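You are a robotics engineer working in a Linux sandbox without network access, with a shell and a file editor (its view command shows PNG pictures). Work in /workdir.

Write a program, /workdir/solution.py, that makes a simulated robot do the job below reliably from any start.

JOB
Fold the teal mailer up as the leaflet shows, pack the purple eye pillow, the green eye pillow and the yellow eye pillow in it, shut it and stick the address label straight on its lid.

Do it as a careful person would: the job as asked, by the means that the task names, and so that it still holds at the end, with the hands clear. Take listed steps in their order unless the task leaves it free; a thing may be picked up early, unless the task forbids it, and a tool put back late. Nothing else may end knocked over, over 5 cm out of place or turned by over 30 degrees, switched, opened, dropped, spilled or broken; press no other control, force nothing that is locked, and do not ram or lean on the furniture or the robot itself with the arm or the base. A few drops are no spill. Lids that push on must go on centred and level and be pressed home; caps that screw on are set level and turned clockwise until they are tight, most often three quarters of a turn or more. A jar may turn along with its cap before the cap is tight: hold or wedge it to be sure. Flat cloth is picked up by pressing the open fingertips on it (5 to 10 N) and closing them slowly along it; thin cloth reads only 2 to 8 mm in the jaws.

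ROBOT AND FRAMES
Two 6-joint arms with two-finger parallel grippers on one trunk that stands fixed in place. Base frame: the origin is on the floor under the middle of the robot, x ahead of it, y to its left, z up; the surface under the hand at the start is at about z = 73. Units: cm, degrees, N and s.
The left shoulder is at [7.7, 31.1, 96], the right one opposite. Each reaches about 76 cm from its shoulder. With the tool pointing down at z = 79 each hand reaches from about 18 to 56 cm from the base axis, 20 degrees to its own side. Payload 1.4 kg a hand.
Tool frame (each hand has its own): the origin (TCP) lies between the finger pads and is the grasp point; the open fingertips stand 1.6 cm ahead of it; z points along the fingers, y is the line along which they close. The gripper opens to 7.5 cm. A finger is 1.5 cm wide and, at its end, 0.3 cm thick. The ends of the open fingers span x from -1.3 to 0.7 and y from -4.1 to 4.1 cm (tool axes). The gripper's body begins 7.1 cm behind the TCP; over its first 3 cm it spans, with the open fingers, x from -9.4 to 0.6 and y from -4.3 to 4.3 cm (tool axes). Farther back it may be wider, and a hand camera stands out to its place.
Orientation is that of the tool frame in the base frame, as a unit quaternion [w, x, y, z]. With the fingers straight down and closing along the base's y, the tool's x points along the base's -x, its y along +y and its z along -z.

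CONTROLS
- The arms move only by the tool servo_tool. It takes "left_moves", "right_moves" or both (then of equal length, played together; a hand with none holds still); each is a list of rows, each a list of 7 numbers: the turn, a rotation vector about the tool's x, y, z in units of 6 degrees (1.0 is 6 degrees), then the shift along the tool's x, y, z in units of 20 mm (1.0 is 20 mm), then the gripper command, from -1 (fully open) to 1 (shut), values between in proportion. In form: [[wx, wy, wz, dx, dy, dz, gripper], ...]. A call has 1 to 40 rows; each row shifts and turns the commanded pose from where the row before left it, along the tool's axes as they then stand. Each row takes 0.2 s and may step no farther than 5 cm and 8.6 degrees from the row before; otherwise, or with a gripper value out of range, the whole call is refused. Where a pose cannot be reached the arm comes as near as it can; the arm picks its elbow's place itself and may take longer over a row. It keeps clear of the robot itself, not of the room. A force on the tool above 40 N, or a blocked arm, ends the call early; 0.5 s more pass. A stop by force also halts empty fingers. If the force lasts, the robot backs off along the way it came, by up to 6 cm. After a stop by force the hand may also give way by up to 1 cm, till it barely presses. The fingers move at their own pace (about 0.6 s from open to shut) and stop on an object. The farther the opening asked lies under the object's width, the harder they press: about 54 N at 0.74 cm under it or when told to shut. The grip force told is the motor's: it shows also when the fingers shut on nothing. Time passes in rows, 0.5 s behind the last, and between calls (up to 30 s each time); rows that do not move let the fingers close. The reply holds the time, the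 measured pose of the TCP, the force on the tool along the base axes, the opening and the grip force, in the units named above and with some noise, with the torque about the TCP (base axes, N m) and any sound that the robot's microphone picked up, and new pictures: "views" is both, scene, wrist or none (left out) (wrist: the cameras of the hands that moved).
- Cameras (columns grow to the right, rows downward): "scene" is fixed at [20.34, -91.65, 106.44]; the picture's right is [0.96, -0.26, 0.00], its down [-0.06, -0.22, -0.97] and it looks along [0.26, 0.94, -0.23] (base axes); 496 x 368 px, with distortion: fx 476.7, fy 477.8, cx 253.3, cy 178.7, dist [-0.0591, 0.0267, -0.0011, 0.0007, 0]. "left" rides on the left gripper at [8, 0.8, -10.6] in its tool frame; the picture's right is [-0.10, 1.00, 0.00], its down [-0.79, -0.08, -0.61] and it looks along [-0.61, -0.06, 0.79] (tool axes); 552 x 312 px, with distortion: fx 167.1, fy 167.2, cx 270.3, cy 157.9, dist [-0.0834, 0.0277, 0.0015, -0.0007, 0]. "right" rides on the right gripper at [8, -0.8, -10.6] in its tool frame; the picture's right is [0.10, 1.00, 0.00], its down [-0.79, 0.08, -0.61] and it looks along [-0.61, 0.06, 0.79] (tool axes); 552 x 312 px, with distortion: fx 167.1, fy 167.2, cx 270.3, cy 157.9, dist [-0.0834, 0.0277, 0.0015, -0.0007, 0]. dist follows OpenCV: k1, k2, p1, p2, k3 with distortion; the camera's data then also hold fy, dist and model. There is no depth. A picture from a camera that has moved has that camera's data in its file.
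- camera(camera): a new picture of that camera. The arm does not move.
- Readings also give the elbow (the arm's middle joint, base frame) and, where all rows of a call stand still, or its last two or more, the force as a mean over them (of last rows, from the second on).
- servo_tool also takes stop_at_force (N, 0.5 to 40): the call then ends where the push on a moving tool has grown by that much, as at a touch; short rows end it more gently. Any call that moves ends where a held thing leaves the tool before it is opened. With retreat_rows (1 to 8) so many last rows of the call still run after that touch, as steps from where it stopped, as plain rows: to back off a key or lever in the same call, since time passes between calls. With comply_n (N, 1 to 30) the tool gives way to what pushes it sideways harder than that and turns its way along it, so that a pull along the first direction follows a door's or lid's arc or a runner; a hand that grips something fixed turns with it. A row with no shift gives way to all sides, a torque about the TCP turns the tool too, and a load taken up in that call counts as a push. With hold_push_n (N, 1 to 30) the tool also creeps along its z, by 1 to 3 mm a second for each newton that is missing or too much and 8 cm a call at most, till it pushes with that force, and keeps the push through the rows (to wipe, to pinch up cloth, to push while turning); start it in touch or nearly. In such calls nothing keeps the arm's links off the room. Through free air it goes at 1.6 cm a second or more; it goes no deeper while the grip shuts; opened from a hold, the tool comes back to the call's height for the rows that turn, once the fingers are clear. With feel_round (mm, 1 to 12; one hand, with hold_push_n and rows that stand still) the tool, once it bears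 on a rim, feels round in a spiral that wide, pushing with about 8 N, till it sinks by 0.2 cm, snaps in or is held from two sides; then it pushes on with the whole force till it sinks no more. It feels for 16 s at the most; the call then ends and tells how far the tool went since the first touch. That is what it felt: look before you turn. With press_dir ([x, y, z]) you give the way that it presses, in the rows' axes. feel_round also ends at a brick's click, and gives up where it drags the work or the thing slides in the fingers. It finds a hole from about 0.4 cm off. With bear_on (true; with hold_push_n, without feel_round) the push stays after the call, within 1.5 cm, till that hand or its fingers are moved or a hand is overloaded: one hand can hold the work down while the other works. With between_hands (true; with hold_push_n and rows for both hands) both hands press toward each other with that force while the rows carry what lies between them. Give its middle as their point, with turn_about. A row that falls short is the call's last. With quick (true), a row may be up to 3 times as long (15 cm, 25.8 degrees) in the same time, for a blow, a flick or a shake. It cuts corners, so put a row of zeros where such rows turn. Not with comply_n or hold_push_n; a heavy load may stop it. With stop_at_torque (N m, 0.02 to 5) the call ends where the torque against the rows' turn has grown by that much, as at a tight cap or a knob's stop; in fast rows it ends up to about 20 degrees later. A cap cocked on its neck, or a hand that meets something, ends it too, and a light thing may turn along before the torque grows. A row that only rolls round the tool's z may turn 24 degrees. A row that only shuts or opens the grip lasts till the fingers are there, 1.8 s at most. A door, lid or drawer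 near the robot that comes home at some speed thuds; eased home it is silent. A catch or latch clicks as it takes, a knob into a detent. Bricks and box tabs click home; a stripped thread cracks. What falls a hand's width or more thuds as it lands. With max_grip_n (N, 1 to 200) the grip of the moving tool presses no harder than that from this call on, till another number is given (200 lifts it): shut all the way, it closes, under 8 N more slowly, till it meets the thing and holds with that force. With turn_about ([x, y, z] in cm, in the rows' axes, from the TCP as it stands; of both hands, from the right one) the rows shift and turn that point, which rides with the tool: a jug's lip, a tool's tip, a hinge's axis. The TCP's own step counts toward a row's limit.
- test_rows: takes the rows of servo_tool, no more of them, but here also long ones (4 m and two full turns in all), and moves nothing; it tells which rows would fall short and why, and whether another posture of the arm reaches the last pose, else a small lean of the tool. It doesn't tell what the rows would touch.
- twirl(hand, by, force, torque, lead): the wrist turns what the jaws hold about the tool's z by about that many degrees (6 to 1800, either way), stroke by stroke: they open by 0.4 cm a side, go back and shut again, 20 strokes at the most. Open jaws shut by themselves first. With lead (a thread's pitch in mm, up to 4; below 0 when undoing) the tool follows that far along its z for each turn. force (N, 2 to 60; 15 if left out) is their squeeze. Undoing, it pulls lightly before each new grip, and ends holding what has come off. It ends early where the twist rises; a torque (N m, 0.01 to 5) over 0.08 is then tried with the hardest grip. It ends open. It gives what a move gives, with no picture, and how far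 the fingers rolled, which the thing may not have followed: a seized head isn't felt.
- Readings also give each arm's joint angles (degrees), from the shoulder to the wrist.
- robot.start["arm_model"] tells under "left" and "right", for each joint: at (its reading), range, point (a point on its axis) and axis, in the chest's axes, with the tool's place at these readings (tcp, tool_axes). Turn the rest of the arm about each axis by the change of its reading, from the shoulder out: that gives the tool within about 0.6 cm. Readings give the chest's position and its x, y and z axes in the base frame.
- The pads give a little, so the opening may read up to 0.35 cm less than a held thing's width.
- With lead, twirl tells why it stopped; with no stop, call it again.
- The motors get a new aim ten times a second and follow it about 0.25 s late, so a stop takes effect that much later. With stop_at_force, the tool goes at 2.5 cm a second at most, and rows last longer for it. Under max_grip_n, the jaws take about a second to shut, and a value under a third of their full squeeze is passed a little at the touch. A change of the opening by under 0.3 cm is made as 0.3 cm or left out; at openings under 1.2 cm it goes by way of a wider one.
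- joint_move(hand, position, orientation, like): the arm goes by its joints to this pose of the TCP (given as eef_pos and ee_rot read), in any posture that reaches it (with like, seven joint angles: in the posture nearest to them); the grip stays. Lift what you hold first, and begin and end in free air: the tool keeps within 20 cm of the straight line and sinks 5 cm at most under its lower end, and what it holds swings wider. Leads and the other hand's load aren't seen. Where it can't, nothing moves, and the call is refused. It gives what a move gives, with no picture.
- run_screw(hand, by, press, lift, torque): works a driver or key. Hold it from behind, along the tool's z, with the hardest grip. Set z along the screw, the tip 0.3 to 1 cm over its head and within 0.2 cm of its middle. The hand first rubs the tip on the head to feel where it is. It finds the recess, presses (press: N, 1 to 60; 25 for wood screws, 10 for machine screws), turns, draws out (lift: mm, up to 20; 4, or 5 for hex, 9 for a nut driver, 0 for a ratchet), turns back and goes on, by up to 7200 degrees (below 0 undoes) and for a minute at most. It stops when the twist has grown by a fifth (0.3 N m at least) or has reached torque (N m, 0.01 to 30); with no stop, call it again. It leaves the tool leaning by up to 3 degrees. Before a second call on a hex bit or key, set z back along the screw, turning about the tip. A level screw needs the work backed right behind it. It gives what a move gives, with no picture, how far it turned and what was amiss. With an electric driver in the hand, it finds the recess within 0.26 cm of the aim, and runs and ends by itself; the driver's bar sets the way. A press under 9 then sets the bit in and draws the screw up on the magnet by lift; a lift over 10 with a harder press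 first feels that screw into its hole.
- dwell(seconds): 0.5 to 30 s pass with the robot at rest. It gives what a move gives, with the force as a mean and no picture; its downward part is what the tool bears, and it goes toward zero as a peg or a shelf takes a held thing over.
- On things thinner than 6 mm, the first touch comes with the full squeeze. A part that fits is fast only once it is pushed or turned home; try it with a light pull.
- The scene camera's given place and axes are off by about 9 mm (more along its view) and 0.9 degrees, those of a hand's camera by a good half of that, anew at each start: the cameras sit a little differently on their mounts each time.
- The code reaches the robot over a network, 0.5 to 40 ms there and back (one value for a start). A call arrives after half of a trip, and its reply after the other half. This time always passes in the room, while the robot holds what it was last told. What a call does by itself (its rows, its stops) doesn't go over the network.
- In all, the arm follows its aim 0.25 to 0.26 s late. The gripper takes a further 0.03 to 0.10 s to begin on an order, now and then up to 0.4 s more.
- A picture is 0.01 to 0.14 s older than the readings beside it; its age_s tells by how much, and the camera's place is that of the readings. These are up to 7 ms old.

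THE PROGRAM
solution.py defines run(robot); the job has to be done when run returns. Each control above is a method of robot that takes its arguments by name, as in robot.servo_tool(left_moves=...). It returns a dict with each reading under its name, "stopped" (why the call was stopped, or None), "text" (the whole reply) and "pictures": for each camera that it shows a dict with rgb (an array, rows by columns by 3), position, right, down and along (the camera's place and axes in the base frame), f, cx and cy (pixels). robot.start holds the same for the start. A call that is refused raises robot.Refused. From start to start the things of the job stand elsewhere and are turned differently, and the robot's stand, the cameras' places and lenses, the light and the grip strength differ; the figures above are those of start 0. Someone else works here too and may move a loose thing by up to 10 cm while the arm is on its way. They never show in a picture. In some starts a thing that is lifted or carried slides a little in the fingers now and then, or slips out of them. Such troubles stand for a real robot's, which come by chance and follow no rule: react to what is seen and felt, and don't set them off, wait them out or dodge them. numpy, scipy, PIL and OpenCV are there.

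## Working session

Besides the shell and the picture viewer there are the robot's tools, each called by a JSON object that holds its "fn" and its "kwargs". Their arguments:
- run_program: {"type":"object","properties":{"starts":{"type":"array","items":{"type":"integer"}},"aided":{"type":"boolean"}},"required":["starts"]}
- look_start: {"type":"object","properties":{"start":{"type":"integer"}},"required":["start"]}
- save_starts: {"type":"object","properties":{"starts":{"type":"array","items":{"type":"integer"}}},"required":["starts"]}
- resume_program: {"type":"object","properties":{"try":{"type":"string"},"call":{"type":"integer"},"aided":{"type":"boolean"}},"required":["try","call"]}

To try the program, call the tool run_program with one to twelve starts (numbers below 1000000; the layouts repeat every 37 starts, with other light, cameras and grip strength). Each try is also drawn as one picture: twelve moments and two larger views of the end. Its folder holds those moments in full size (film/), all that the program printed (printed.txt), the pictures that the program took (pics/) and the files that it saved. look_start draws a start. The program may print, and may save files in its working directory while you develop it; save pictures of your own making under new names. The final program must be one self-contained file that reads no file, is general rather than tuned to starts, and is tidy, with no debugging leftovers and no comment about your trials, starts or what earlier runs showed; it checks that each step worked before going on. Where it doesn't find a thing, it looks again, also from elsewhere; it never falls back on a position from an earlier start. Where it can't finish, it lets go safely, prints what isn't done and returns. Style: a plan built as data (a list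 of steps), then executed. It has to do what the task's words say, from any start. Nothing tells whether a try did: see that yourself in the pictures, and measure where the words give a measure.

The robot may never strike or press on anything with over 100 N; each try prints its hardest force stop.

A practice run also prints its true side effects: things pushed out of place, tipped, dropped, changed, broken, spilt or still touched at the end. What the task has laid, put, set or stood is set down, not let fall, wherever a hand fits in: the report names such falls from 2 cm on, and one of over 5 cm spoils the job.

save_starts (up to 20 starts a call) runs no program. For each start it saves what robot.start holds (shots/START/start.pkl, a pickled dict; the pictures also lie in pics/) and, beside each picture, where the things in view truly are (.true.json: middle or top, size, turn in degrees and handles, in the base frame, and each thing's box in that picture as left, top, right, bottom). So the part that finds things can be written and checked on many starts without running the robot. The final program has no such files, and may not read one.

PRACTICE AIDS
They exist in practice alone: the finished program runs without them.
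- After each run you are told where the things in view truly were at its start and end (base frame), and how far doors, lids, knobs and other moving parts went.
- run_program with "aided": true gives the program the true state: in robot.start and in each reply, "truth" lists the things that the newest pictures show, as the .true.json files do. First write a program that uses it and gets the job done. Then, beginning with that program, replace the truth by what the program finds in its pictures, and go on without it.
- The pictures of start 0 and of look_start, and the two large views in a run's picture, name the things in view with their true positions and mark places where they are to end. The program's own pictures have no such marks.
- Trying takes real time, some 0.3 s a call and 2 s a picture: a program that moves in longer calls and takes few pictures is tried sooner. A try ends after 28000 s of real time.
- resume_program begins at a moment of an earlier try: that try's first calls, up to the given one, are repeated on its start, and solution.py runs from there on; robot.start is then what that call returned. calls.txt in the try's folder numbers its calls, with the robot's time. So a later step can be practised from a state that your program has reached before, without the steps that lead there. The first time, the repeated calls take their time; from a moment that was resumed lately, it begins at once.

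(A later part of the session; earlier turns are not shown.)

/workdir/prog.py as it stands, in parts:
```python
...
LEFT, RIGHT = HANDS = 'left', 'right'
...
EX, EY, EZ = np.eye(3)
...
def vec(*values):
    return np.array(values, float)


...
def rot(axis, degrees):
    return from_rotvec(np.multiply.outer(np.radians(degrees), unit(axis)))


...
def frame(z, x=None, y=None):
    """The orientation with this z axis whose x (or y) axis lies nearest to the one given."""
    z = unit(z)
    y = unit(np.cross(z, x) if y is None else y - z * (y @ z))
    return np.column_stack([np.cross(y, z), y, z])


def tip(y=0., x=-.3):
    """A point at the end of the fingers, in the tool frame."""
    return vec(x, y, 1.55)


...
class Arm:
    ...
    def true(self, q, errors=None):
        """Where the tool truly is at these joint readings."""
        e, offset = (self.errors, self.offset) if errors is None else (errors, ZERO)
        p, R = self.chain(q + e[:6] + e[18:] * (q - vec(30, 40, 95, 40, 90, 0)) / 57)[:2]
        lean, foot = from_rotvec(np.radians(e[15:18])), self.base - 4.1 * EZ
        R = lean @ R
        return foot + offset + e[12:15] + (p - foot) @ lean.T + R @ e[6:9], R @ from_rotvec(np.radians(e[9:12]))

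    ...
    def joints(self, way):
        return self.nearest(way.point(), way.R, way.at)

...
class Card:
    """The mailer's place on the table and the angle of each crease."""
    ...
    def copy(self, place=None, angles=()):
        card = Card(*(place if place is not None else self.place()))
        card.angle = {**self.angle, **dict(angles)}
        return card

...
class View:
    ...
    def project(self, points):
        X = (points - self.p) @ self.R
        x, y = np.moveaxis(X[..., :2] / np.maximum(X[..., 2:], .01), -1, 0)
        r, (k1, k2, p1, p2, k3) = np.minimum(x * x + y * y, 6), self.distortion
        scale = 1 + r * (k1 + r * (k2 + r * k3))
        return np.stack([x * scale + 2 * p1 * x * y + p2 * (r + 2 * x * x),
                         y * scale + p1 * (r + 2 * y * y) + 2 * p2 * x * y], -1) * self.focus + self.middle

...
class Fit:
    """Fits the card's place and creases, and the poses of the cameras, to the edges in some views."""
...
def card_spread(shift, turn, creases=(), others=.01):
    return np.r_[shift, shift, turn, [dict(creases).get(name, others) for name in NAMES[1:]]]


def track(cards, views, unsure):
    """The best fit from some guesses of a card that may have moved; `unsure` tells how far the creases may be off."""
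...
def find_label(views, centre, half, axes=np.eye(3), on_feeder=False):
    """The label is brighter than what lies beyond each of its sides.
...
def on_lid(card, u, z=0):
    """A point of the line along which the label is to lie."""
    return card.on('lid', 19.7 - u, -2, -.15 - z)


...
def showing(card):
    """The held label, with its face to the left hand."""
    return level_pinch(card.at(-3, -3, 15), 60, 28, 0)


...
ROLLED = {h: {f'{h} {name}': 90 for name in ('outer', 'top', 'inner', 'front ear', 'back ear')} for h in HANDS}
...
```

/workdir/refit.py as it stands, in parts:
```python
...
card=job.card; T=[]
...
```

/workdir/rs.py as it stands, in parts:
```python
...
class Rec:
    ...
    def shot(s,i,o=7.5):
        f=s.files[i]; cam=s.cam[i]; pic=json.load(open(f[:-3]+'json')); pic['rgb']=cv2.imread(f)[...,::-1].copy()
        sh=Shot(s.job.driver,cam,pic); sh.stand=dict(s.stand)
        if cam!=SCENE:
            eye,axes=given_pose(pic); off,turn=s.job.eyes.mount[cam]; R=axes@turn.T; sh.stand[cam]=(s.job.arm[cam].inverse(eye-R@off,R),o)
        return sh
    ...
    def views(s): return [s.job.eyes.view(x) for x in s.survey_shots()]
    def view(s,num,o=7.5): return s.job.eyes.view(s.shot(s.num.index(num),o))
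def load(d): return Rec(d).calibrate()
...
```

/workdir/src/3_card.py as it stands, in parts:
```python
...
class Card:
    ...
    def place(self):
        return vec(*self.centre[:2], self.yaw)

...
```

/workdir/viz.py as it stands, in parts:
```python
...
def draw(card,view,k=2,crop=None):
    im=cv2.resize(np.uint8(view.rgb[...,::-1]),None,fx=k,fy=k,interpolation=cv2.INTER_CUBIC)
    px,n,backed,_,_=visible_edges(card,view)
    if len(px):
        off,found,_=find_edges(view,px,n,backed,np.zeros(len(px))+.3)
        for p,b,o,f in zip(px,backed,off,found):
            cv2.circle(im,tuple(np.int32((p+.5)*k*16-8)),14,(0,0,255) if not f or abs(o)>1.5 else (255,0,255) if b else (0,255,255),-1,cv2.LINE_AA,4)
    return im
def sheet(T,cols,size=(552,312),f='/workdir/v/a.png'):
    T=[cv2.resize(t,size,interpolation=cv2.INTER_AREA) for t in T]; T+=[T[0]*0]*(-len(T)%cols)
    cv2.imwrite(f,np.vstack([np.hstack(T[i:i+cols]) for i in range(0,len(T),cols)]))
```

```bash
cd /workdir; cat src/6_things.py; cat rs.py
```

```text
# ---------------------------------------------------------------- seeing the other things

COLOURS = {'purple': lambda a, b: np.minimum(-b, a + .1) / .15,
           'green': lambda a, b: np.minimum(-a, b + .2 * a) / .12,
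           'yellow': lambda a, b: np.minimum(b - 1.2 * a - .05, .5 - 2 * np.abs(a - .16)) / .15}
PILLOW, LABEL, FEEDER, FOAM = (11.8, 5.4, 1.8), (9, 6, .3), (12, 12, 7.5), (23.4, 5.6, 4.6)
FOAM_TO_EDGE = 15  # from the middle of the foam insert to the near edge of the table


class Mosaic:
    """Some views blended on a square, with rows along the x and columns along the y of the axes given."""

    def __init__(self, views, centre, half, step, axes=np.eye(3)):
        self.step, ticks = step, np.arange(-int(half / step), int(half / step) + 1) * step
        self.points = centre + np.stack(np.meshgrid(ticks, ticks, 0, indexing='ij'), -1)[:, :, 0] @ axes.T
        layers, weights = [], []
        for view in views:
            sight = self.points - view.p
            layers.append(sample(view.rgb, view.project(self.points)))
            weights.append(view.shows(self.points) * view.focus[0] ** 2 * -(sight @ axes[:, 2]) / norm(sight) ** 3)
        weights = np.array(weights)
        weights *= weights > .25 * weights.max(0)
        self.seen = weights.sum(0) > 0
        self.light = np.log((weights[..., None] * layers).sum(0) / (weights.sum(0)[..., None] + 1e-9) + 10)

    def chroma(self):
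        return self.light[..., 0] - self.light[..., 1], self.light[..., 1] - self.light[..., 2]

    def usual(self, feature, percent):
        return np.percentile(feature[self.seen], percent) if self.seen.any() else 0

    def mean(self, feature, yaw, size, offset=(0, 0)):
        """Round each point, the mean of what is seen of a feature in a rectangle that is turned by yaw."""
        reach = int((norm(vec(*size)) / 2 + norm(vec(*offset))) / self.step) + 1
        grid = np.moveaxis(np.mgrid[-reach:reach + 1, -reach:reach + 1], 0, -1) * self.step @ rot(EZ, yaw)[:2, :2]
        kernel = np.clip((vec(*size) / 2 - np.abs(grid - offset)) / self.step + .5, 0, 1).prod(-1)
        total, seen = (cv2.filter2D(np.float32(layer), -1, np.float32(kernel / kernel.sum()), borderType=0)
                       for layer in (feature * self.seen, self.seen))
        return total / np.maximum(seen, .2), seen

    def best(self, score, yaws):
        scores = np.array([score(yaw) for yaw in yaws])
        i, row, column = np.unravel_index(scores.argmax(), scores.shape)
        return self.points[row, column], yaws[i], scores.max()


def search(views, centre, half, scorer, yaws, axes=np.eye(3)):
    """The place, yaw and score of the best match in a square: first coarsely, then finely."""
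    mosaic = Mosaic(views, centre, half, .4, axes)
    place, yaw, _ = mosaic.best(scorer(mosaic), yaws)
    mosaic = Mosaic(views, place, 12, .125, axes)
    return mosaic.best(scorer(mosaic), yaw + np.arange(-7., 8))


def find_pillow(views, colour, centre, half):
    def scorer(mosaic):
        band = cv2.getStructuringElement(cv2.MORPH_ELLIPSE, (2 * int(1.3 / mosaic.step) + 1,) * 2)
        feature = cv2.morphologyEx(np.clip(COLOURS[colour](*mosaic.chroma()), 0, 1), cv2.MORPH_CLOSE, band)

        def score(yaw):
            inside, seen = mosaic.mean(feature, yaw, (11.6, 5.5))
            return (2 * inside - 1.9 * mosaic.mean(feature, yaw, (14.2, 8.5))[0]) * np.minimum(seen + .3, 1)
        return score

    place, yaw, score = search(views, centre, half, scorer, np.arange(-90., 90, 7.5))
    return Block(place, yaw, PILLOW, 0) if score > .25 else None


def find_label(views, centre, half, axes=np.eye(3), on_feeder=False):
    """The label is brighter than what lies beyond each of its sides.

    On the feeder, whose top may be as bright, the feeder's own sides count too, the end that juts out must show,
    and the top must be less warm in colour than the table.
    """
    def scorer(mosaic):
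        bright, warm = mosaic.light.min(-1), sum(mosaic.chroma())
        white = np.clip((bright - mosaic.usual(bright, 50) - .1) / .3, 0, 1)
        grey = np.clip((mosaic.usual(warm, 80) - warm - .1) / .15, 0, 1)

        def sides(yaw, *pieces):
            steps = []
            for u, v, length in pieces:
                out, size = (vec(0, np.sign(v)), (length, .5)) if v else (vec(np.sign(u), 0), (.5, length))
                (inner, _), (outer, seen) = (mosaic.mean(bright, yaw, size, (u, v) + d * out) for d in (-.25, .4))
                steps.append(np.tanh((inner - outer) * 3) * (seen > .3))
            return np.array(steps)

        def loose(yaw):
            label = sides(yaw, (4.5, 0, 5), (-4.5, 0, 5), (0, 3, 8), (0, -3, 8))
            return label.mean(0) + label.min(0) / 2

        def fed(yaw):
            end = sides(yaw, (-4.5, 0, 5), (-3.4, 3, 1.6), (-3.4, -3, 1.6))
            label = sides(yaw, (4.5, 0, 5), (1.5, 3, 5), (1.5, -3, 5))
            feeder = np.abs(sides(yaw, (9.45, 0, 10), (4, 5.95, 9), (4, -5.95, 9)))
            likely = np.clip(2.5 * end.mean(0), 0, 1) * mosaic.mean(grey, yaw, (11, 10), (3.2, 0))[0] ** 2
            return (end.mean(0) + label.mean(0) + feeder.mean(0)) / 2 * likely

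        return lambda yaw: (fed if on_feeder else loose)(yaw) * mosaic.mean(white, yaw, LABEL[:2])[0]

    place, yaw, score = search(views, centre, half, scorer, np.arange(-90., 90, 6), axes)
    return Block(place, yaw, LABEL, 2.5) if score > (.4 if on_feeder else .2) else None


def feeder_under(label):
    return Block(vec(*label.centre[:2], TABLE + FEEDER[2] / 2) + label.R @ vec(3.8, 0, 0), label.yaw, FEEDER)


def find_foam(views):
    """The dark block that bounds the free part of the table on the left, by the foot of its right side."""
    mosaic = Mosaic([view for view in views if view.p[1] < 35], (42, 48, TABLE), 24, .4)
    bright, warm = (layer - np.median(layer[mosaic.seen]) for layer in (mosaic.light.mean(-1), sum(mosaic.chroma())))
    dark = np.clip(-5 * warm, 0, 1) * np.clip(.8 - bright, 0, 1)

    def score(yaw):
        (inside, seen), (beside, _), (before, _) = (mosaic.mean(dark, yaw, (length, 1.6), offset) for length, offset in
                                                    ((23, (0, -1.4)), (23, (0, -3.4)), (2, (-13, -1.4))))
        return (inside - beside - .25 * before) * seen

    place, yaw, score = mosaic.best(score, [0])
    return Block(place + FOAM[2] / 2 * EZ, yaw, FOAM) if score > .25 else None


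def find_leaflet(views, card):
    """The leaflet that stands beyond the card, by its foot: there the table gives way to paler, cooler paper."""
    far = card.cloud()[:, 0].max()
    mosaic = Mosaic(views, (far + 4, -2, TABLE), 14, .25)
    mosaic.seen &= tealness(np.exp(mosaic.light)) < .1
    paper, middle = mosaic.light.mean(-1) / 3 - sum(mosaic.chroma()), len(mosaic.points) // 2
    (beyond, seen), (before, seen_too) = (mosaic.mean(paper, 0, (1, 26), (x, 0)) for x in (.6, -.6))
    xs, step = mosaic.points[:, middle, 0], ((beyond - before) * (np.minimum(seen, seen_too) > .2))[:, middle]
    step[(xs < far - .5) | (xs > far + 10)] = 0
    foot = xs[np.argmax(step > .85 * step.max())] if step.max() > .06 else far + 1
    return Block((foot + 10, -2, TABLE + 10), 0, (20, 44, 20), 0)


def surroundings(label, foam):
    """What must not be touched: the label and its feeder, and the goods beyond the foam and to the left of it."""
    x, y, _ = foam.centre
    return {'label': label, 'feeder': feeder_under(label), 'foam': foam,
            'goods': Block((x + 35, y + 10.7, TABLE + 5), 0, (40, 30, 10), .3),
            'gift tray': Block((x, y + 20, TABLE + 4), 0, (32, 30, 8), .5)}


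"""rs.py DIR... : replay the survey of a run from its pictures; cache the calibration. load(d) -> Rec"""
import os; os.environ['OMP_NUM_THREADS']='1'; os.environ['OPENBLAS_NUM_THREADS']='1'
import prog; from prog import *; import json,glob,pickle,sys,time; from dry import Mock
cv2.setNumThreads(1)
class Rec:
    def __init__(s,d):
        s.d=d='/workdir/runs/'+d.replace('_','_start') if not d.startswith('/') else d; s.n=int(d.split('start')[-1]); s.name=d.split('/')[-1].replace('start','')
        s.files=sorted(glob.glob(d+'/pics/*.png'),key=lambda f:int(f.split('/')[-1].split('_')[0])); s.job=Job(Mock(s.n%37))
        s.num=[int(f.split('/')[-1].split('_')[0]) for f in s.files]; s.cam=[f.split('_')[-1][:-4] for f in s.files]
        pat=['scene','left','right']+['left']*10+['right']*10+['left','right','scene']
        s.first=next((i for i in range(6) if s.cam[i:i+26]==pat),None)
        s.stand={h:(s.job.arm[h].joints(home(h)),7.5) for h in HANDS}
    def shot(s,i,o=7.5):
        f=s.files[i]; cam=s.cam[i]; pic=json.load(open(f[:-3]+'json')); pic['rgb']=cv2.imread(f)[...,::-1].copy()
        sh=Shot(s.job.driver,cam,pic); sh.stand=dict(s.stand)
        if cam!=SCENE:
            eye,axes=given_pose(pic); off,turn=s.job.eyes.mount[cam]; R=axes@turn.T; sh.stand[cam]=(s.job.arm[cam].inverse(eye-R@off,R),o)
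        return sh
    def survey_shots(s): return [s.shot(i) for i in range(s.first,s.first+26)]
    def calibrate(s):
        f=s.d+'/calib.pkl'; e=s.job.eyes
        if not os.path.exists(f):
            shots=s.survey_shots(); card=find_flat([e.view(x) for x in shots[-3:]]); card,agree=e.calibrate(shots[::-1],card)
            pickle.dump((e.errors,e.covariance,card.place(),sum(agree)),open(f,'wb'))
        e.errors,e.covariance,place,s.agree=pickle.load(open(f,'rb')); s.card=Card(*place)
        for h in HANDS: s.job.driver.recalibrate(h,e.errors[UNKNOWNS[h]][:-6])
        return s
    def views(s): return [s.job.eyes.view(x) for x in s.survey_shots()]
    def view(s,num,o=7.5): return s.job.eyes.view(s.shot(s.num.index(num),o))
def load(d): return Rec(d).calibrate()
def cached(): return sorted(f.split('/')[-2].replace('start','') for f in glob.glob('/workdir/runs/*/calib.pkl'))
if __name__=='__main__':
    for d in sys.argv[1:]:
        t=time.time(); r=Rec(d)
        if r.first is None: print(d,'no survey'); continue
        try: r.calibrate(); print(r.name,r.agree,r.card.place().round(1),f'{time.time()-t:.0f}s',flush=True)
        except Exception as e: print(d,'fail',repr(e))
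```

```bash
cd /workdir; ls runs/140_start255/pics | grep png | awk -F_ '$1>480' | tr '\n' ' '; echo; awk '$1>=470 && $1<=516' runs/140_start255/calls.txt | tr '\n' ';'; cat runs/140_start255/printed.txt
```

```text
481_right.png 482_scene.png 487_right.png 488_scene.png 495_right.png 496_scene.png 498_right.png 499_scene.png 502_right.png 503_scene.png 506_right.png 514_left.png 516_right.png 517_scene.png 536_left.png 537_scene.png 538_left.png 541_left.png 542_right.png 543_scene.png 551_left.png 552_scene.png 553_left.png 556_left.png 557_right.png 558_scene.png 566_left.png 567_scene.png 568_left.png 571_left.png 572_right.png 573_scene.png 581_left.png 582_scene.png 583_left.png 
470 753.1 s servo_tool;471 753.2 s camera;472 753.2 s camera;473 757.4 s servo_tool;474 760.3 s servo_tool;475 760.4 s camera;476 760.4 s camera;477 763.7 s servo_tool;478 768.5 s servo_tool;479 768.5 s camera;480 772.6 s servo_tool;481 773.3 s servo_tool;482 776.2 s servo_tool;483 777.6 s servo_tool;484 779.1 s servo_tool;485 781.4 s servo_tool;486 783.8 s servo_tool;487 783.8 s camera;488 787.3 s servo_tool;489 787.3 s camera;490 787.4 s camera;491 788.3 s servo_tool;492 789.1 s servo_tool;493 789.8 s servo_tool;494 792.6 s servo_tool;495 794.8 s servo_tool;496 796.7 s servo_tool;497 797.9 s servo_tool;498 800.2 s servo_tool;499 801.8 s servo_tool;500 806.6 s servo_tool;501 808.1 s servo_tool;502 811.5 s servo_tool;503 813.5 s servo_tool;504 815.4 s servo_tool;505 816.5 s servo_tool;506 818.5 s servo_tool;507 820.4 s servo_tool;508 822.3 s servo_tool;509 822.4 s camera;510 822.4 s camera;511 822.7 s camera;512 826.9 s servo_tool;513 828.2 s servo_tool;514 828.3 s camera;515 828.3 s camera;516 828.4 s camera;Could not stick the label on: the label is askew. Not done: stick the label on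, take the hands away.
```

```bash
cd /workdir; python3 - <<'E'
import cv2,numpy as np
d='runs/140_start255/pics/'
T=[cv2.imread(d+n+'.png') for n in ('506_right','514_left','516_right','538_left')]
T=[cv2.resize(t,None,fx=1.3,fy=1.3,interpolation=cv2.INTER_CUBIC) for t in T]
cv2.imwrite('v/a.png',np.vstack([np.hstack(T[:2]),np.hstack(T[2:])]))
E
```

```text
(no output)
```

View /workdir/v/a.png

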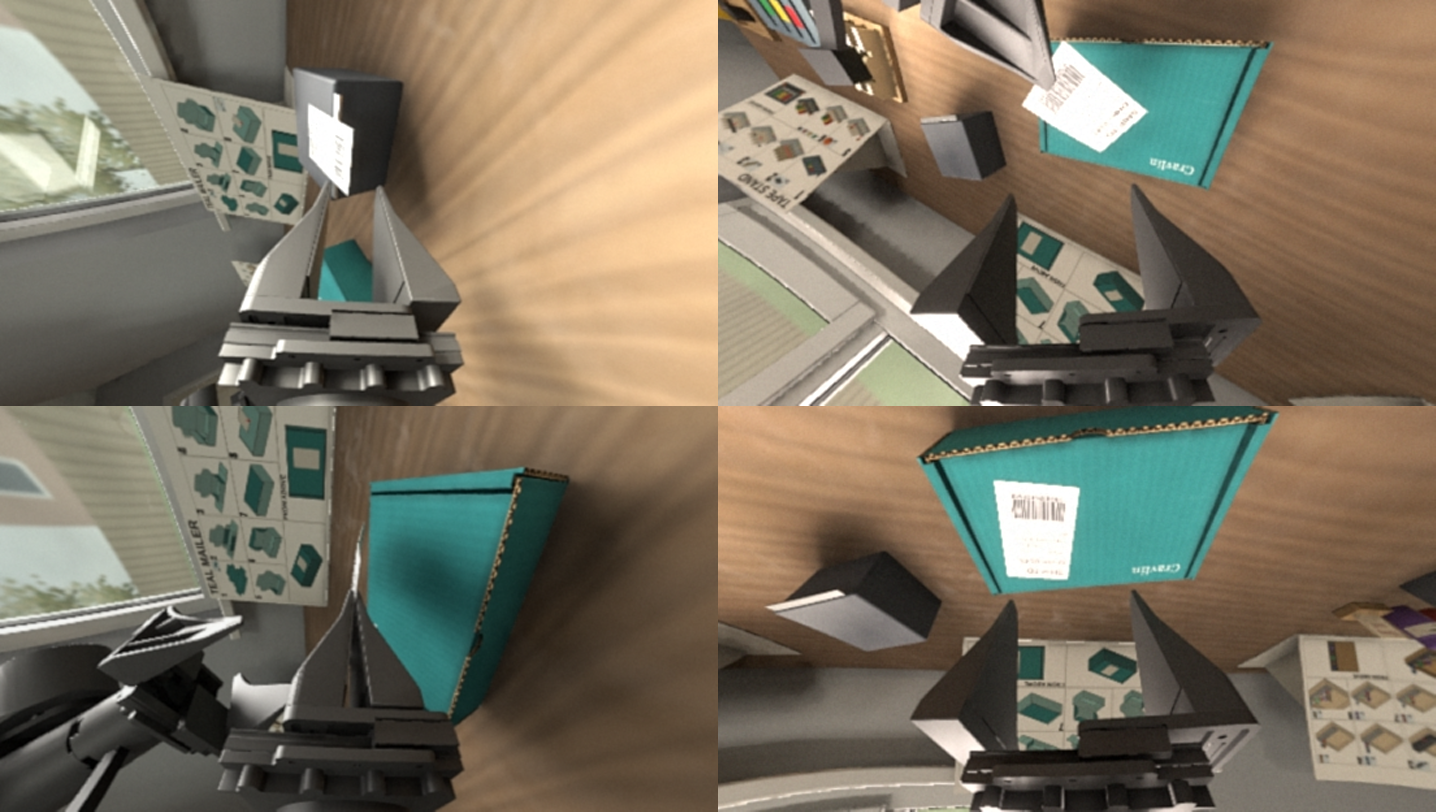

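```bash
cd /workdir; cat > t30.py <<'E'
from rs import *
np.set_printoptions(precision=2,suppress=True)
r=load('140_255'); j=r.job
print('card0',r.card.place())
for n in (506,516,542):
    i=r.num.index(n); sh=r.shot(i,0); q=sh.stand[RIGHT][0]; p,R=j.arm[RIGHT].true(q)
    print(n,'q',q,'tip',p+R@tip(),'heading',np.degrees(np.arctan2(R[1,2],R[0,2])),'dip',np.degrees(np.arcsin(-R[2,2])))
for n in (514,536,538):
    i=r.num.index(n); sh=r.shot(i,0); q=sh.stand[LEFT][0]; p,R=j.arm[LEFT].true(q)
    print(n,'q',q,'p',p)
E
python3 t30.py; cat src/3_card.py | sed -n 1,123p; cat refit.py | head -30
```

```text
card0 [37.08  3.6  17.04]
506 q [ -4.61  25.45 152.47 -54.85  67.64 -98.96] tip [ 49.12 -30.05  82.43] heading 19.012226720051654 dip 30.211938705874974
516 q [ 55.31  30.41 116.61 -10.44 133.04 -49.93] tip [44.22 -1.57 86.63] heading -0.4999462468475305 dip 30.180683228440646
542 q [  7.36  13.71 113.96  33.89  67.38   5.97] tip [ 40.62 -18.14  86.97] heading 55.49085237173597 dip 62.26566836677943
514 q [21.12 56.54 36.15 84.41 66.7  42.62] p [46.64  3.37 93.39]
536 q [ 36.43  63.83  27.71  83.52 101.09  48.03] p [46.37 -1.03 88.28]
538 q [ 36.49  62.93  29.24  82.44 101.07  47.97] p [46.38 -1.11 88.39]
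# ---------------------------------------------------------------- the mailer

def card_panels():
    """Parent, a point of the crease, the direction away from it and the outline of each panel of the flat card.

    The origin is the middle of the base; u runs from its front to its back and v to the left.
    """
    def mirrored(half):
        return half + [(u, -v) for u, v in half[::-1]]

    panels = {'base': (None, None, None, mirrored([(-6.65, 10.8), (6.65, 10.8)])),
              'front': ('base', (-6.65, 0), (-1, 0), mirrored([(-6.65, 10.45), (-13.12, 10.45)])),
              'back': ('base', (6.65, 0), (1, 0), mirrored([(6.65, 10.45), (13.16, 10.45)])),
              'lid': ('back', (13.16, 0), (1, 0), mirrored([(13.16, 9.7), (26.1, 9.7)])),
              'tuck': ('lid', (26.1, 0), (1, 0), mirrored([(26.1, 9.3), (30.3, 9.1), (31.28, 8.67), (31.88, 7.6)]))}
    ear = [(6.9, 10.5), (6.9, 16.1), (7.3, 16.52), (11.3, 16.52), (12.78, 14.1), (12.92, 10.5)]
    wing = [(13.3, 9.7), (14.3, 11.88), (16.5, 13.82), (18.7, 15.04), (23.3, 15.04), (25.2, 9.7)]
    for h, k in SIDE.items():
        for name, parent, v, outline in (
                ('front ear', 'front', 10.5, [(-u, v) for u, v in ear]), ('back ear', 'back', 10.5, ear),
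                ('outer', 'base', 10.8, [(-6.7, 10.8), (-6.7, 17.33), (6.7, 17.33), (6.7, 10.8)]),
                ('top', f'{h} outer', 17.33, [(-6.43, 17.33), (-6.43, 18.01), (6.43, 18.01), (6.43, 17.33)]),
                ('inner', f'{h} top', 18.01, [(-6.43, 18.01), (-6.18, 24.27), (6.18, 24.27), (6.43, 18.01)]),
                ('wing', 'lid', 9.7, wing)):
            panels[f'{h} {name}'] = parent, (0, k * v), (0, k), [(u, k * v) for u, v in outline]
    return panels


def outline_samples():
    """Points along the panels' edges: their panel, place, outward direction and the crease that they lie on."""
    samples = []
    for i, (name, (_, _, _, outline)) in enumerate(PANELS.items()):
        outline = vec(*outline)
        for a, b in zip(outline, np.roll(outline, -1, 0)):
            length, along = norm(b - a), unit(b - a)
            out = vec(along[1], -along[0]) * np.sign((a - outline.mean(0)) @ vec(along[1], -along[0]))
            on = [j for j, (other, (parent, point, away, _)) in enumerate(PANELS.items())
                  if parent and name in (parent, other) and abs(out @ away) > .99 and abs((a - point) @ away) < .2]
            for t in np.linspace(.4, length - .4, int(length / .7)) if length > 1.2 else ():
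                u, v = a + t * along
                notch_or_tab = u < -13 and abs(v) < 1.4 or abs(v) > 24 and 2.1 < abs(u) < 5
                if not notch_or_tab:
                    samples.append((i, (u, v, 0), (*out, 0), on[0] if on else -1))
    return [np.array(column) for column in zip(*samples)]


def panel_grid(outline):
    outline = np.float32(outline)
    us, vs = (np.linspace(a, b, int((b - a) / .7) + 2) for a, b in zip(outline.min(0), outline.max(0)))
    return vec(*[(u, v, 0) for u in us for v in vs if cv2.pointPolygonTest(outline, (float(u), float(v)), True) > -.1])


def ancestors(name):
    return [name] + ancestors(PANELS[name][0]) if name else []


PANELS = card_panels()
NAMES = list(PANELS)
CORNERS = vec(*[[(*o[min(i, len(o) - 1)], 0) for i in range(8)] for *_, o in PANELS.values()])
CARRIES = np.array([[hinge in ancestors(name) for hinge in NAMES] for name in NAMES])
GRIDS = {name: panel_grid(panel[3]) for name, panel in PANELS.items()}
EDGE_PANEL, EDGE_POINT, EDGE_OUT, EDGE_CREASE = outline_samples()


def crease(angle, length, rest=0):
    """The moment, in N cm, that holds a crease of this length at this angle."""
    return length / 42 * np.clip(angle - rest, 0, .33 * angle + 10.7)


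class Card:
    """The mailer's place on the table and the angle of each crease."""

    def __init__(self, x, y, yaw):
        self.centre, self.yaw = vec(x, y, TABLE), yaw
        self.angle = dict.fromkeys(PANELS, 0.)

    def copy(self, place=None, angles=()):
        card = Card(*(place if place is not None else self.place()))
        card.angle = {**self.angle, **dict(angles)}
        return card

    def place(self):
        return vec(*self.centre[:2], self.yaw)

    def axes(self):
        return rot(EZ, self.yaw)

    def towards(self, u, v, z=0):
        return vec(u * cosd(self.yaw) - v * sind(self.yaw), u * sind(self.yaw) + v * cosd(self.yaw), z)

    def at(self, u, v, z=0):
        return self.centre + self.towards(u, v, z)

    def ori(self, tilt=0, lean=0, roll=0):
        """Fingers down, with the wrist tilted along u and leaning along v, and all that turned by roll."""
        return rot(EZ, self.yaw + roll) @ rot(EX, -lean) @ rot(EY, tilt) @ DOWN

    def frames(self, angles=()):
        """For each panel the rotation and shift that take the flat card's coordinates to the base frame."""
        angle, frames = {**self.angle, **dict(angles)}, {'base': (self.axes(), self.centre + .15 * EZ)}
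        for name, (parent, point, away, _) in list(PANELS.items())[1:]:
            (R, t), turn, point = frames[parent], rot((away[1], -away[0], 0), angle[name]), vec(*point, 0)
            frames[name] = R @ turn, t + R @ (point - turn @ point)
        return frames

    def on(self, name, u, v, w=0, angles=()):
        R, t = self.frames(angles)[name]
        return t + R @ vec(u, v, w)

    def corners(self):
        R, t = (np.array(a) for a in zip(*self.frames().values()))
        return t[:, None] + CORNERS @ flip(R)

    def cloud(self):
        return np.vstack([t + GRIDS[name] @ R.T for name, (R, t) in self.frames().items()])

    def raised(self):
        """A search tree of the points that stand off the table, or None."""
        points = self.cloud()
        points = points[points[:, 2] > TABLE + .8]
        return cKDTree(points) if len(points) else None


"""refit.py RUN_S DEVRUN_S state call... : fit the card to pictures of a final run, with the calibration of a dev run"""
from dev import *; from viz import *; import json,cv2
d='/workdir/runs/'+sys.argv[1].replace('_','_start'); e='/workdir/runs/'+sys.argv[2].replace('_','_start')
job=Dev.__new__(Dev); job.__dict__,_=pickle.load(open(f'{e}/state{int(sys.argv[3]):04d}.pkl','rb'))
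def shot(n):
    f=glob.glob(f'{d}/pics/{n:03d}_*.png')[0]; cam=f.split('_')[-1][:-4]; pic=json.load(open(f[:-3]+'json')); pic['rgb']=cv2.imread(f)[...,::-1].copy()
    s=Shot(job.driver,cam,pic)
    if cam!=SCENE:
        eye,axes=given_pose(pic); off,turn=job.eyes.mount[cam]; R=axes@turn.T; s.stand[cam]=(job.arm[cam].inverse(eye-R@off,R),0)
    return s
card=job.card; T=[]
for a in sys.argv[4:]:
    n,*ang=a.split(','); n=int(n); card=card.copy(angles={x.split('=')[0].replace('_',' '):float(x.split('=')[1]) for x in ang})
    s1,s2=shot(n),shot(n+1); s2.stand=s1.stand; views=[job.eyes.view(s1),job.eyes.view(s2)]
    fit=prog._track([card],views,{k:6 for k in NAMES[1:]}) if hasattr(prog,'_track') else track([card],views,{k:6 for k in NAMES[1:]}); card=fit.card
    print(n,fit.matched,fit.missed,card.place(),' '.join(f'{short(k)}={v:.0f}' for k,v in card.angle.items() if abs(v)>3))
    for v in fit.views: T.append(draw(card,v))
sheet(T,2,(690,390))
```

```bash
cd /workdir; python3 - <<'E'
import cv2,numpy as np
d='runs/140_start255/pics/'
a=cv2.imread(d+'514_left.png')[0:150,150:400]
b=cv2.imread(d+'517_scene.png')[100:250,170:420]
c=cv2.imread(d+'516_right.png')[40:190,150:400]
e=cv2.imread(d+'506_right.png')[30:180,150:400]
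T=[cv2.resize(t,None,fx=3,fy=3,interpolation=cv2.INTER_CUBIC) for t in (a,b,c,e)]
cv2.imwrite('v/a.png',np.vstack([np.hstack(T[:2]),np.hstack(T[2:])]))
E
ls runs/140_start255/film
```

```text
00_0s.png
01_109s.png
02_213s.png
03_336s.png
04_410s.png
05_559s.png
06_636s.png
07_710s.png
08_739s.png
09_787s.png
10_849s.png
11_889s.png
```

View /workdir/v/a.png

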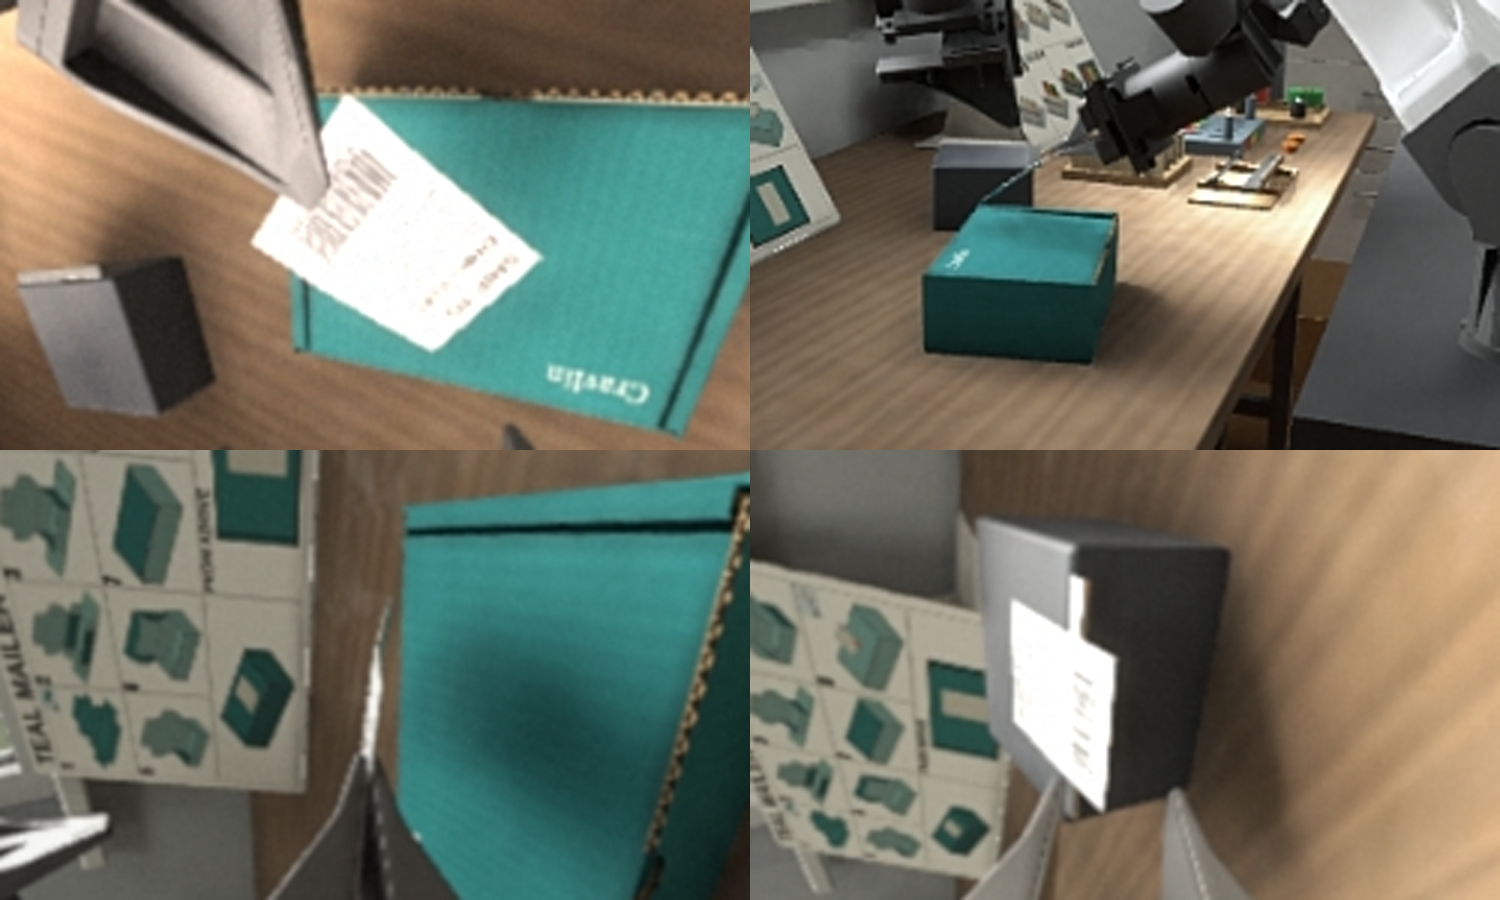

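```bash
cd /workdir; cat src/5_eyes.py | sed -n 1,116p; grep -n "def track" -A60 src/4_sight.py | head -120; cat viz.py | head -30
```

```text
# ---------------------------------------------------------------- the cameras

SCENE = 'scene'
UNKNOWNS = {'card': slice(0, 3), LEFT: slice(3, 33), RIGHT: slice(33, 63), SCENE: slice(63, 69)}
MOUNT_SPREAD = np.repeat([.5, .35], 3)
PRIOR = np.r_[3, 3, 6, ERROR_SPREAD, MOUNT_SPREAD, ERROR_SPREAD, MOUNT_SPREAD, [.8] * 3, [.7] * 3]
WOBBLE = {LEFT: pose_spread(.1, .28), RIGHT: pose_spread(.1, .28), SCENE: pose_spread(.02, .02)}
RAIL = vec(*itertools.product([0], (-3, -1.5, 0, 1.5, 3), [-6.4]))  # the fingers' rail, in the way of the hand's camera


def given_pose(picture):
    return vec(*picture['position']), frame(picture['along'], x=picture['right'])


def pose_change(start, end):
    return np.r_[end[0] - start[0], np.degrees(to_rotvec(end[1] @ start[1].T))]


class Shot:
    """A picture, and how the arms stood for it."""

    def __init__(self, driver, camera, picture):
        self.camera, self.picture = camera, picture
        self.stand = {h: (driver.q(h), driver.opening(h)) for h in HANDS}


class Eyes:
    """Knows where the cameras truly are. It learns that, and the errors of the arms, from shots of the flat card."""

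    def __init__(self, driver):
        self.driver, self.mount = driver, {}
        for h in HANDS:
            (p, R), (eye, axes) = driver.reading(h), given_pose(driver.robot.start['pictures'][h])
            self.mount[h] = (eye - p) @ R, R.T @ axes
        self.reset()

    def reset(self):
        self.errors, self.covariance = np.zeros(len(PRIOR)), np.diag(PRIOR ** 2)

    def shoot(self, camera):
        return Shot(self.driver, camera, self.driver.robot.camera(camera=camera)['pictures'][camera])

    def pose(self, shot, errors):
        e = errors[UNKNOWNS[shot.camera]]
        if shot.camera == SCENE:
            (p, R), (offset, turn) = given_pose(shot.picture), (ZERO, np.eye(3))
        else:
            p, R = self.driver.arm[shot.camera].true(shot.stand[shot.camera][0], e[:-6])
            offset, turn = self.mount[shot.camera]
        return p + R @ (offset + e[-6:-3]), R @ from_rotvec(np.radians(e[-3:])) @ turn

    def pose_to_card(self, shot, errors, card):
        """The camera's pose with the card's own error moved over to it."""
        (p, R), back = self.pose(shot, errors), rot(EZ, -errors[2])
        return card.centre + back @ (p - card.centre - vec(*errors[:2], 0)), back @ R

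    def slopes(self, shot, pose):
        """A pose that depends on the errors, and its derivatives."""
        now, H = pose(self.errors), np.zeros((6, len(PRIOR)))
        for i in np.r_[UNKNOWNS['card'], UNKNOWNS[shot.camera]]:
            H[:, i] = pose_change(now, pose(self.errors + .01 * np.eye(len(PRIOR))[i])) * 100
        return now, H

    def view(self, shot, card=None):
        """The shot with its camera's pose: in the base frame or, while calibrating, relative to the card."""
        now, H = self.slopes(shot, lambda e: self.pose_to_card(shot, e, card) if card else self.pose(shot, e))
        balls = []
        for h, (q, opening) in shot.stand.items():
            balls.append(self.driver.arm[h].balls(q, opening)[:2])
            if h == shot.camera:
                p, R = self.driver.arm[h].true(q)
                centres = np.r_[(balls[-1][0] - p) @ R, RAIL] - self.mount[h][0] - self.errors[UNKNOWNS[h]][-6:-3]
                balls[-1] = now[0] + centres @ self.mount[h][1] @ now[1].T, np.r_[balls[-1][1], [.6] * len(RAIL)]
        balls = [np.concatenate(column) for column in zip(*balls)]
        stretched = 1 if shot.camera == SCENE else ramp(shot.stand[shot.camera][0][2], 25, 12, 55, 1)
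        return View(shot.picture, *now, H @ self.covariance @ H.T + stretched * WOBBLE[shot.camera], balls)

    def measure(self, shot, card):
        """Where a shot was taken from, going by the card's edges, and how much that tells; None if none are seen."""
        fit = Fit(card, [self.view(shot, card)], card_spread(.001, .001))
        told = fit.information[-6:, -6:]
        told = np.linalg.solve(np.eye(6) + told @ WOBBLE[shot.camera], told)
        return (shot, (fit.views[0].p, fit.views[0].R), told) if fit.matched > 25 and fit.share > .6 else None

    def solve(self, measures, card, rounds):
        """Update the errors from these measures; gives how far each of them is off, in squared spreads."""
        for _ in range(rounds):
            told_all, pull, misses = np.diag(PRIOR ** -2), -self.errors / PRIOR ** 2, []
            for shot, seen, told in measures:
                now, H = self.slopes(shot, lambda e: self.pose_to_card(shot, e, card))
                miss = pose_change(now, seen)
                misses.append(miss @ told @ miss)
                weight = 1 / max(1, misses[-1] / 20) ** 2 if rounds > 1 else 1
                told_all, pull = told_all + weight * H.T @ told @ H, pull + weight * H.T @ told @ miss
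            self.covariance = np.linalg.inv(told_all)
            self.errors = self.errors + self.covariance @ pull
        for h in HANDS:
            self.driver.recalibrate(h, self.errors[UNKNOWNS[h]][:-6])
        return vec(*misses)

    def calibrate(self, shots, card):
        """Gives the card's place and, for each shot, whether it agrees with the others."""
        self.reset()
        measures = []
        for shot in shots:
            measures += filter(None, [self.measure(shot, card)])
            self.solve(measures, card, 1)
        self.solve(measures, card, 3)
        measures = list(filter(None, (self.measure(shot, card) for shot in shots)))
        agreeing = [m[0] for m, miss in zip(measures, self.solve(measures, card, 3)) if miss < 30]
        card, self.errors[:3] = card.copy(card.place() + self.errors[:3]), 0
        known = self.covariance[:, :3]
        self.covariance = self.covariance - known @ np.linalg.solve(known[:3], known.T)
        return card, [shot in agreeing for shot in shots]


224:def track(cards, views, unsure):
225-    """The best fit from some guesses of a card that may have moved; `unsure` tells how far the creases may be off."""
226-    card = cards[0]
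227-    cover, spread = Cover(views, card.at(4, 0, 4), 42), card_spread(.6, 2.5, unsure, .7)
228-
229-    def rebent(guess, more=0):
230-        for name in NAMES:
231-            doubt = unsure.get(name, -more) + more
232-            if doubt > 7:
233-                low, high = np.clip(guess.angle[name] + vec(-8, 5) * doubt, -20, 178)
234-                guess = guess.copy(angles={name: cover.best_angle(guess, name, low, high)})
235-        return guess
236-
237-    def quality(fit):
238-        return fit.matched - .7 * fit.missed + .6 * fit.inner + cover.score(fit.card) / 15
239-
240-    fits = [Fit(guess, views, spread) for guess in (*cards, rebent(card))]
241-    best = max(fits, key=lambda fit: quality(fit) + 12 * (fit is fits[0]))
242-    if best.share < .8:
243-        starts = [card.copy(card.place() + (x, y, 0)) for x in (0, -6, 6) for y in (0, -6, 6)]
244-        moved = cover.best_place(max(starts, key=cover.score), 2)
245-        wide = card_spread(1, 4, {name: doubt + 3 for name, doubt in unsure.items()}, 1)
246-        guesses = card, moved, rebent(card, 6), rebent(moved, 6)
247-        other = max((Fit(guess, views, wide) for guess in guesses), key=quality)
248-        best = other if quality(other) > quality(best) + 10 else best
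249-    return best
250-
251-
252-def find_flat(views):
253-    """Search the whole table for the flat card; None if no teal is in sight."""
254-    spots = []
255-    for view in views:
256-        rays, votes = view.evidence()
257-        rays = rays[(votes > .5) & (rays[:, 2] < -.2)]
258-        spots += list((view.p + rays * ((TABLE - view.p[2]) / rays[:, 2:]))[:, :2])
259-    spots = vec(*[s for s in spots if 5 < s[0] < 65 and abs(s[1]) < 55])
260-    if len(spots) < 50:
261-        return None
262-    x, y = np.median(spots, 0)
263-    cover = Cover(views, vec(x, y, TABLE), 50)
264-    guesses = [Card(x + dx, y + dy, yaw) for dx in (-10, -3, 4) for dy in (-8, 0, 8) for yaw in range(-60, 61, 20)]
265-    guesses = sorted(guesses, key=cover.score)[-2:]
266-    return max((cover.best_place(card, 3) for card in guesses), key=cover.score)
267-
268-
from prog import *
def draw(card,view,k=2,crop=None):
    im=cv2.resize(np.uint8(view.rgb[...,::-1]),None,fx=k,fy=k,interpolation=cv2.INTER_CUBIC)
    px,n,backed,_,_=visible_edges(card,view)
    if len(px):
        off,found,_=find_edges(view,px,n,backed,np.zeros(len(px))+.3)
        for p,b,o,f in zip(px,backed,off,found):
            cv2.circle(im,tuple(np.int32((p+.5)*k*16-8)),14,(0,0,255) if not f or abs(o)>1.5 else (255,0,255) if b else (0,255,255),-1,cv2.LINE_AA,4)
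    return im
def sheet(T,cols,size=(552,312),f='/workdir/v/a.png'):
    T=[cv2.resize(t,size,interpolation=cv2.INTER_AREA) for t in T]; T+=[T[0]*0]*(-len(T)%cols)
    cv2.imwrite(f,np.vstack([np.hstack(T[i:i+cols]) for i in range(0,len(T),cols)]))
```

```bash
cd /workdir; cat > t30.py <<'E'
from rs import *
import viz
np.set_printoptions(precision=2,suppress=True)
r=load(sys.argv[1]); j=r.job
shut={'front':90,'back':90,'lid':90,'tuck':90,'left wing':90,'right wing':90}
for h in HANDS: shut.update({f'{h} front ear':90,f'{h} back ear':90,**ROLLED[h]})
card=Card(45.5,2,11).copy(angles=shut)
a,b,c=map(int,sys.argv[2:5])
vs=[r.view(b,0),r.view(b+1)]
f=track([card.copy((45.5,2+dy,yaw)) for dy in (-2,0,2) for yaw in (0,10,20)],vs,{'lid':2}); card=f.card; print('card',card.place(),f.matched,f.missed,f.errors)
# the hold view
q=j.arm[RIGHT].joints(showing(card)); p,R=j.arm[RIGHT].true(q); p=p+R@tip(); print('q right',q)
axes=frame(-R[:,1],x=R[:,2])@rot(EY,5)
centre=p-axes@vec(-3.2,0,0)
v=r.view(a); 
def hold(v):
    l=find_label([v],centre,8,axes); return vec(-l.yaw,*((p-l.centre)@axes@l.R)[:2])
print('hold',hold(v))
f=track([card],[v],{'lid':2}); print('left view alone',f.card.place(),f.errors,f.matched,f.missed)
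f2=Fit(card,[v],card_spread(.001,.001)); print('fixed card',f2.errors,f2.matched,f2.missed); print('hold with fitted view',hold(f2.views[0]))
T=[viz.draw(card,v),viz.draw(card,f2.views[0])]
for im,w in zip(T,(v,f2.views[0])):
    for pt in [p,p-R[:,2]*3,p-R[:,2]*6]:
        x=w.project(pt); cv2.circle(im,tuple(np.int32((x+.5)*2)),4,(255,0,0),-1)
v=r.view(c); f3=Fit(card,[v],card_spread(.001,.001)); print('check view',f3.errors,f3.matched,f3.missed)
for w in v,f3.views[0]:
    l=find_label([w],on_lid(card,0),10,card.axes()); print('label',(l.centre-on_lid(card,0))@card.axes(),l.yaw)
T+=[viz.draw(card,v),viz.draw(card,vs[0])]
viz.sheet(T,2,(736,416))
E
python3 t30.py 140_255 514 516 538
```

```text
card [45.16  1.65 11.48] 371 14 [[ 0.04 -0.02 -0.02 -0.02 -0.01 -0.02]
 [ 0.02  0.03  0.01  0.02  0.02 -0.01]]
q right [  31.86   15.12  145.06  -39.03   62.98 -100.31]
hold [-15.    -2.76  -1.05]
left view alone [44.23  1.82 11.13] [[ 0.23 -0.04  1.01 -1.16 -2.16  0.12]] 153 27
fixed card [[ 0.62 -0.06  0.88 -1.33 -3.38  0.26]] 123 41
hold with fitted view [-2.   -2.66  0.62]
check view [[-0.34  0.59 -0.4   0.42  0.87  0.37]] 170 17
label [ 0.93 -3.6   0.  ] -12.0
label [ 0.12 -2.53  0.  ] -11.0
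```

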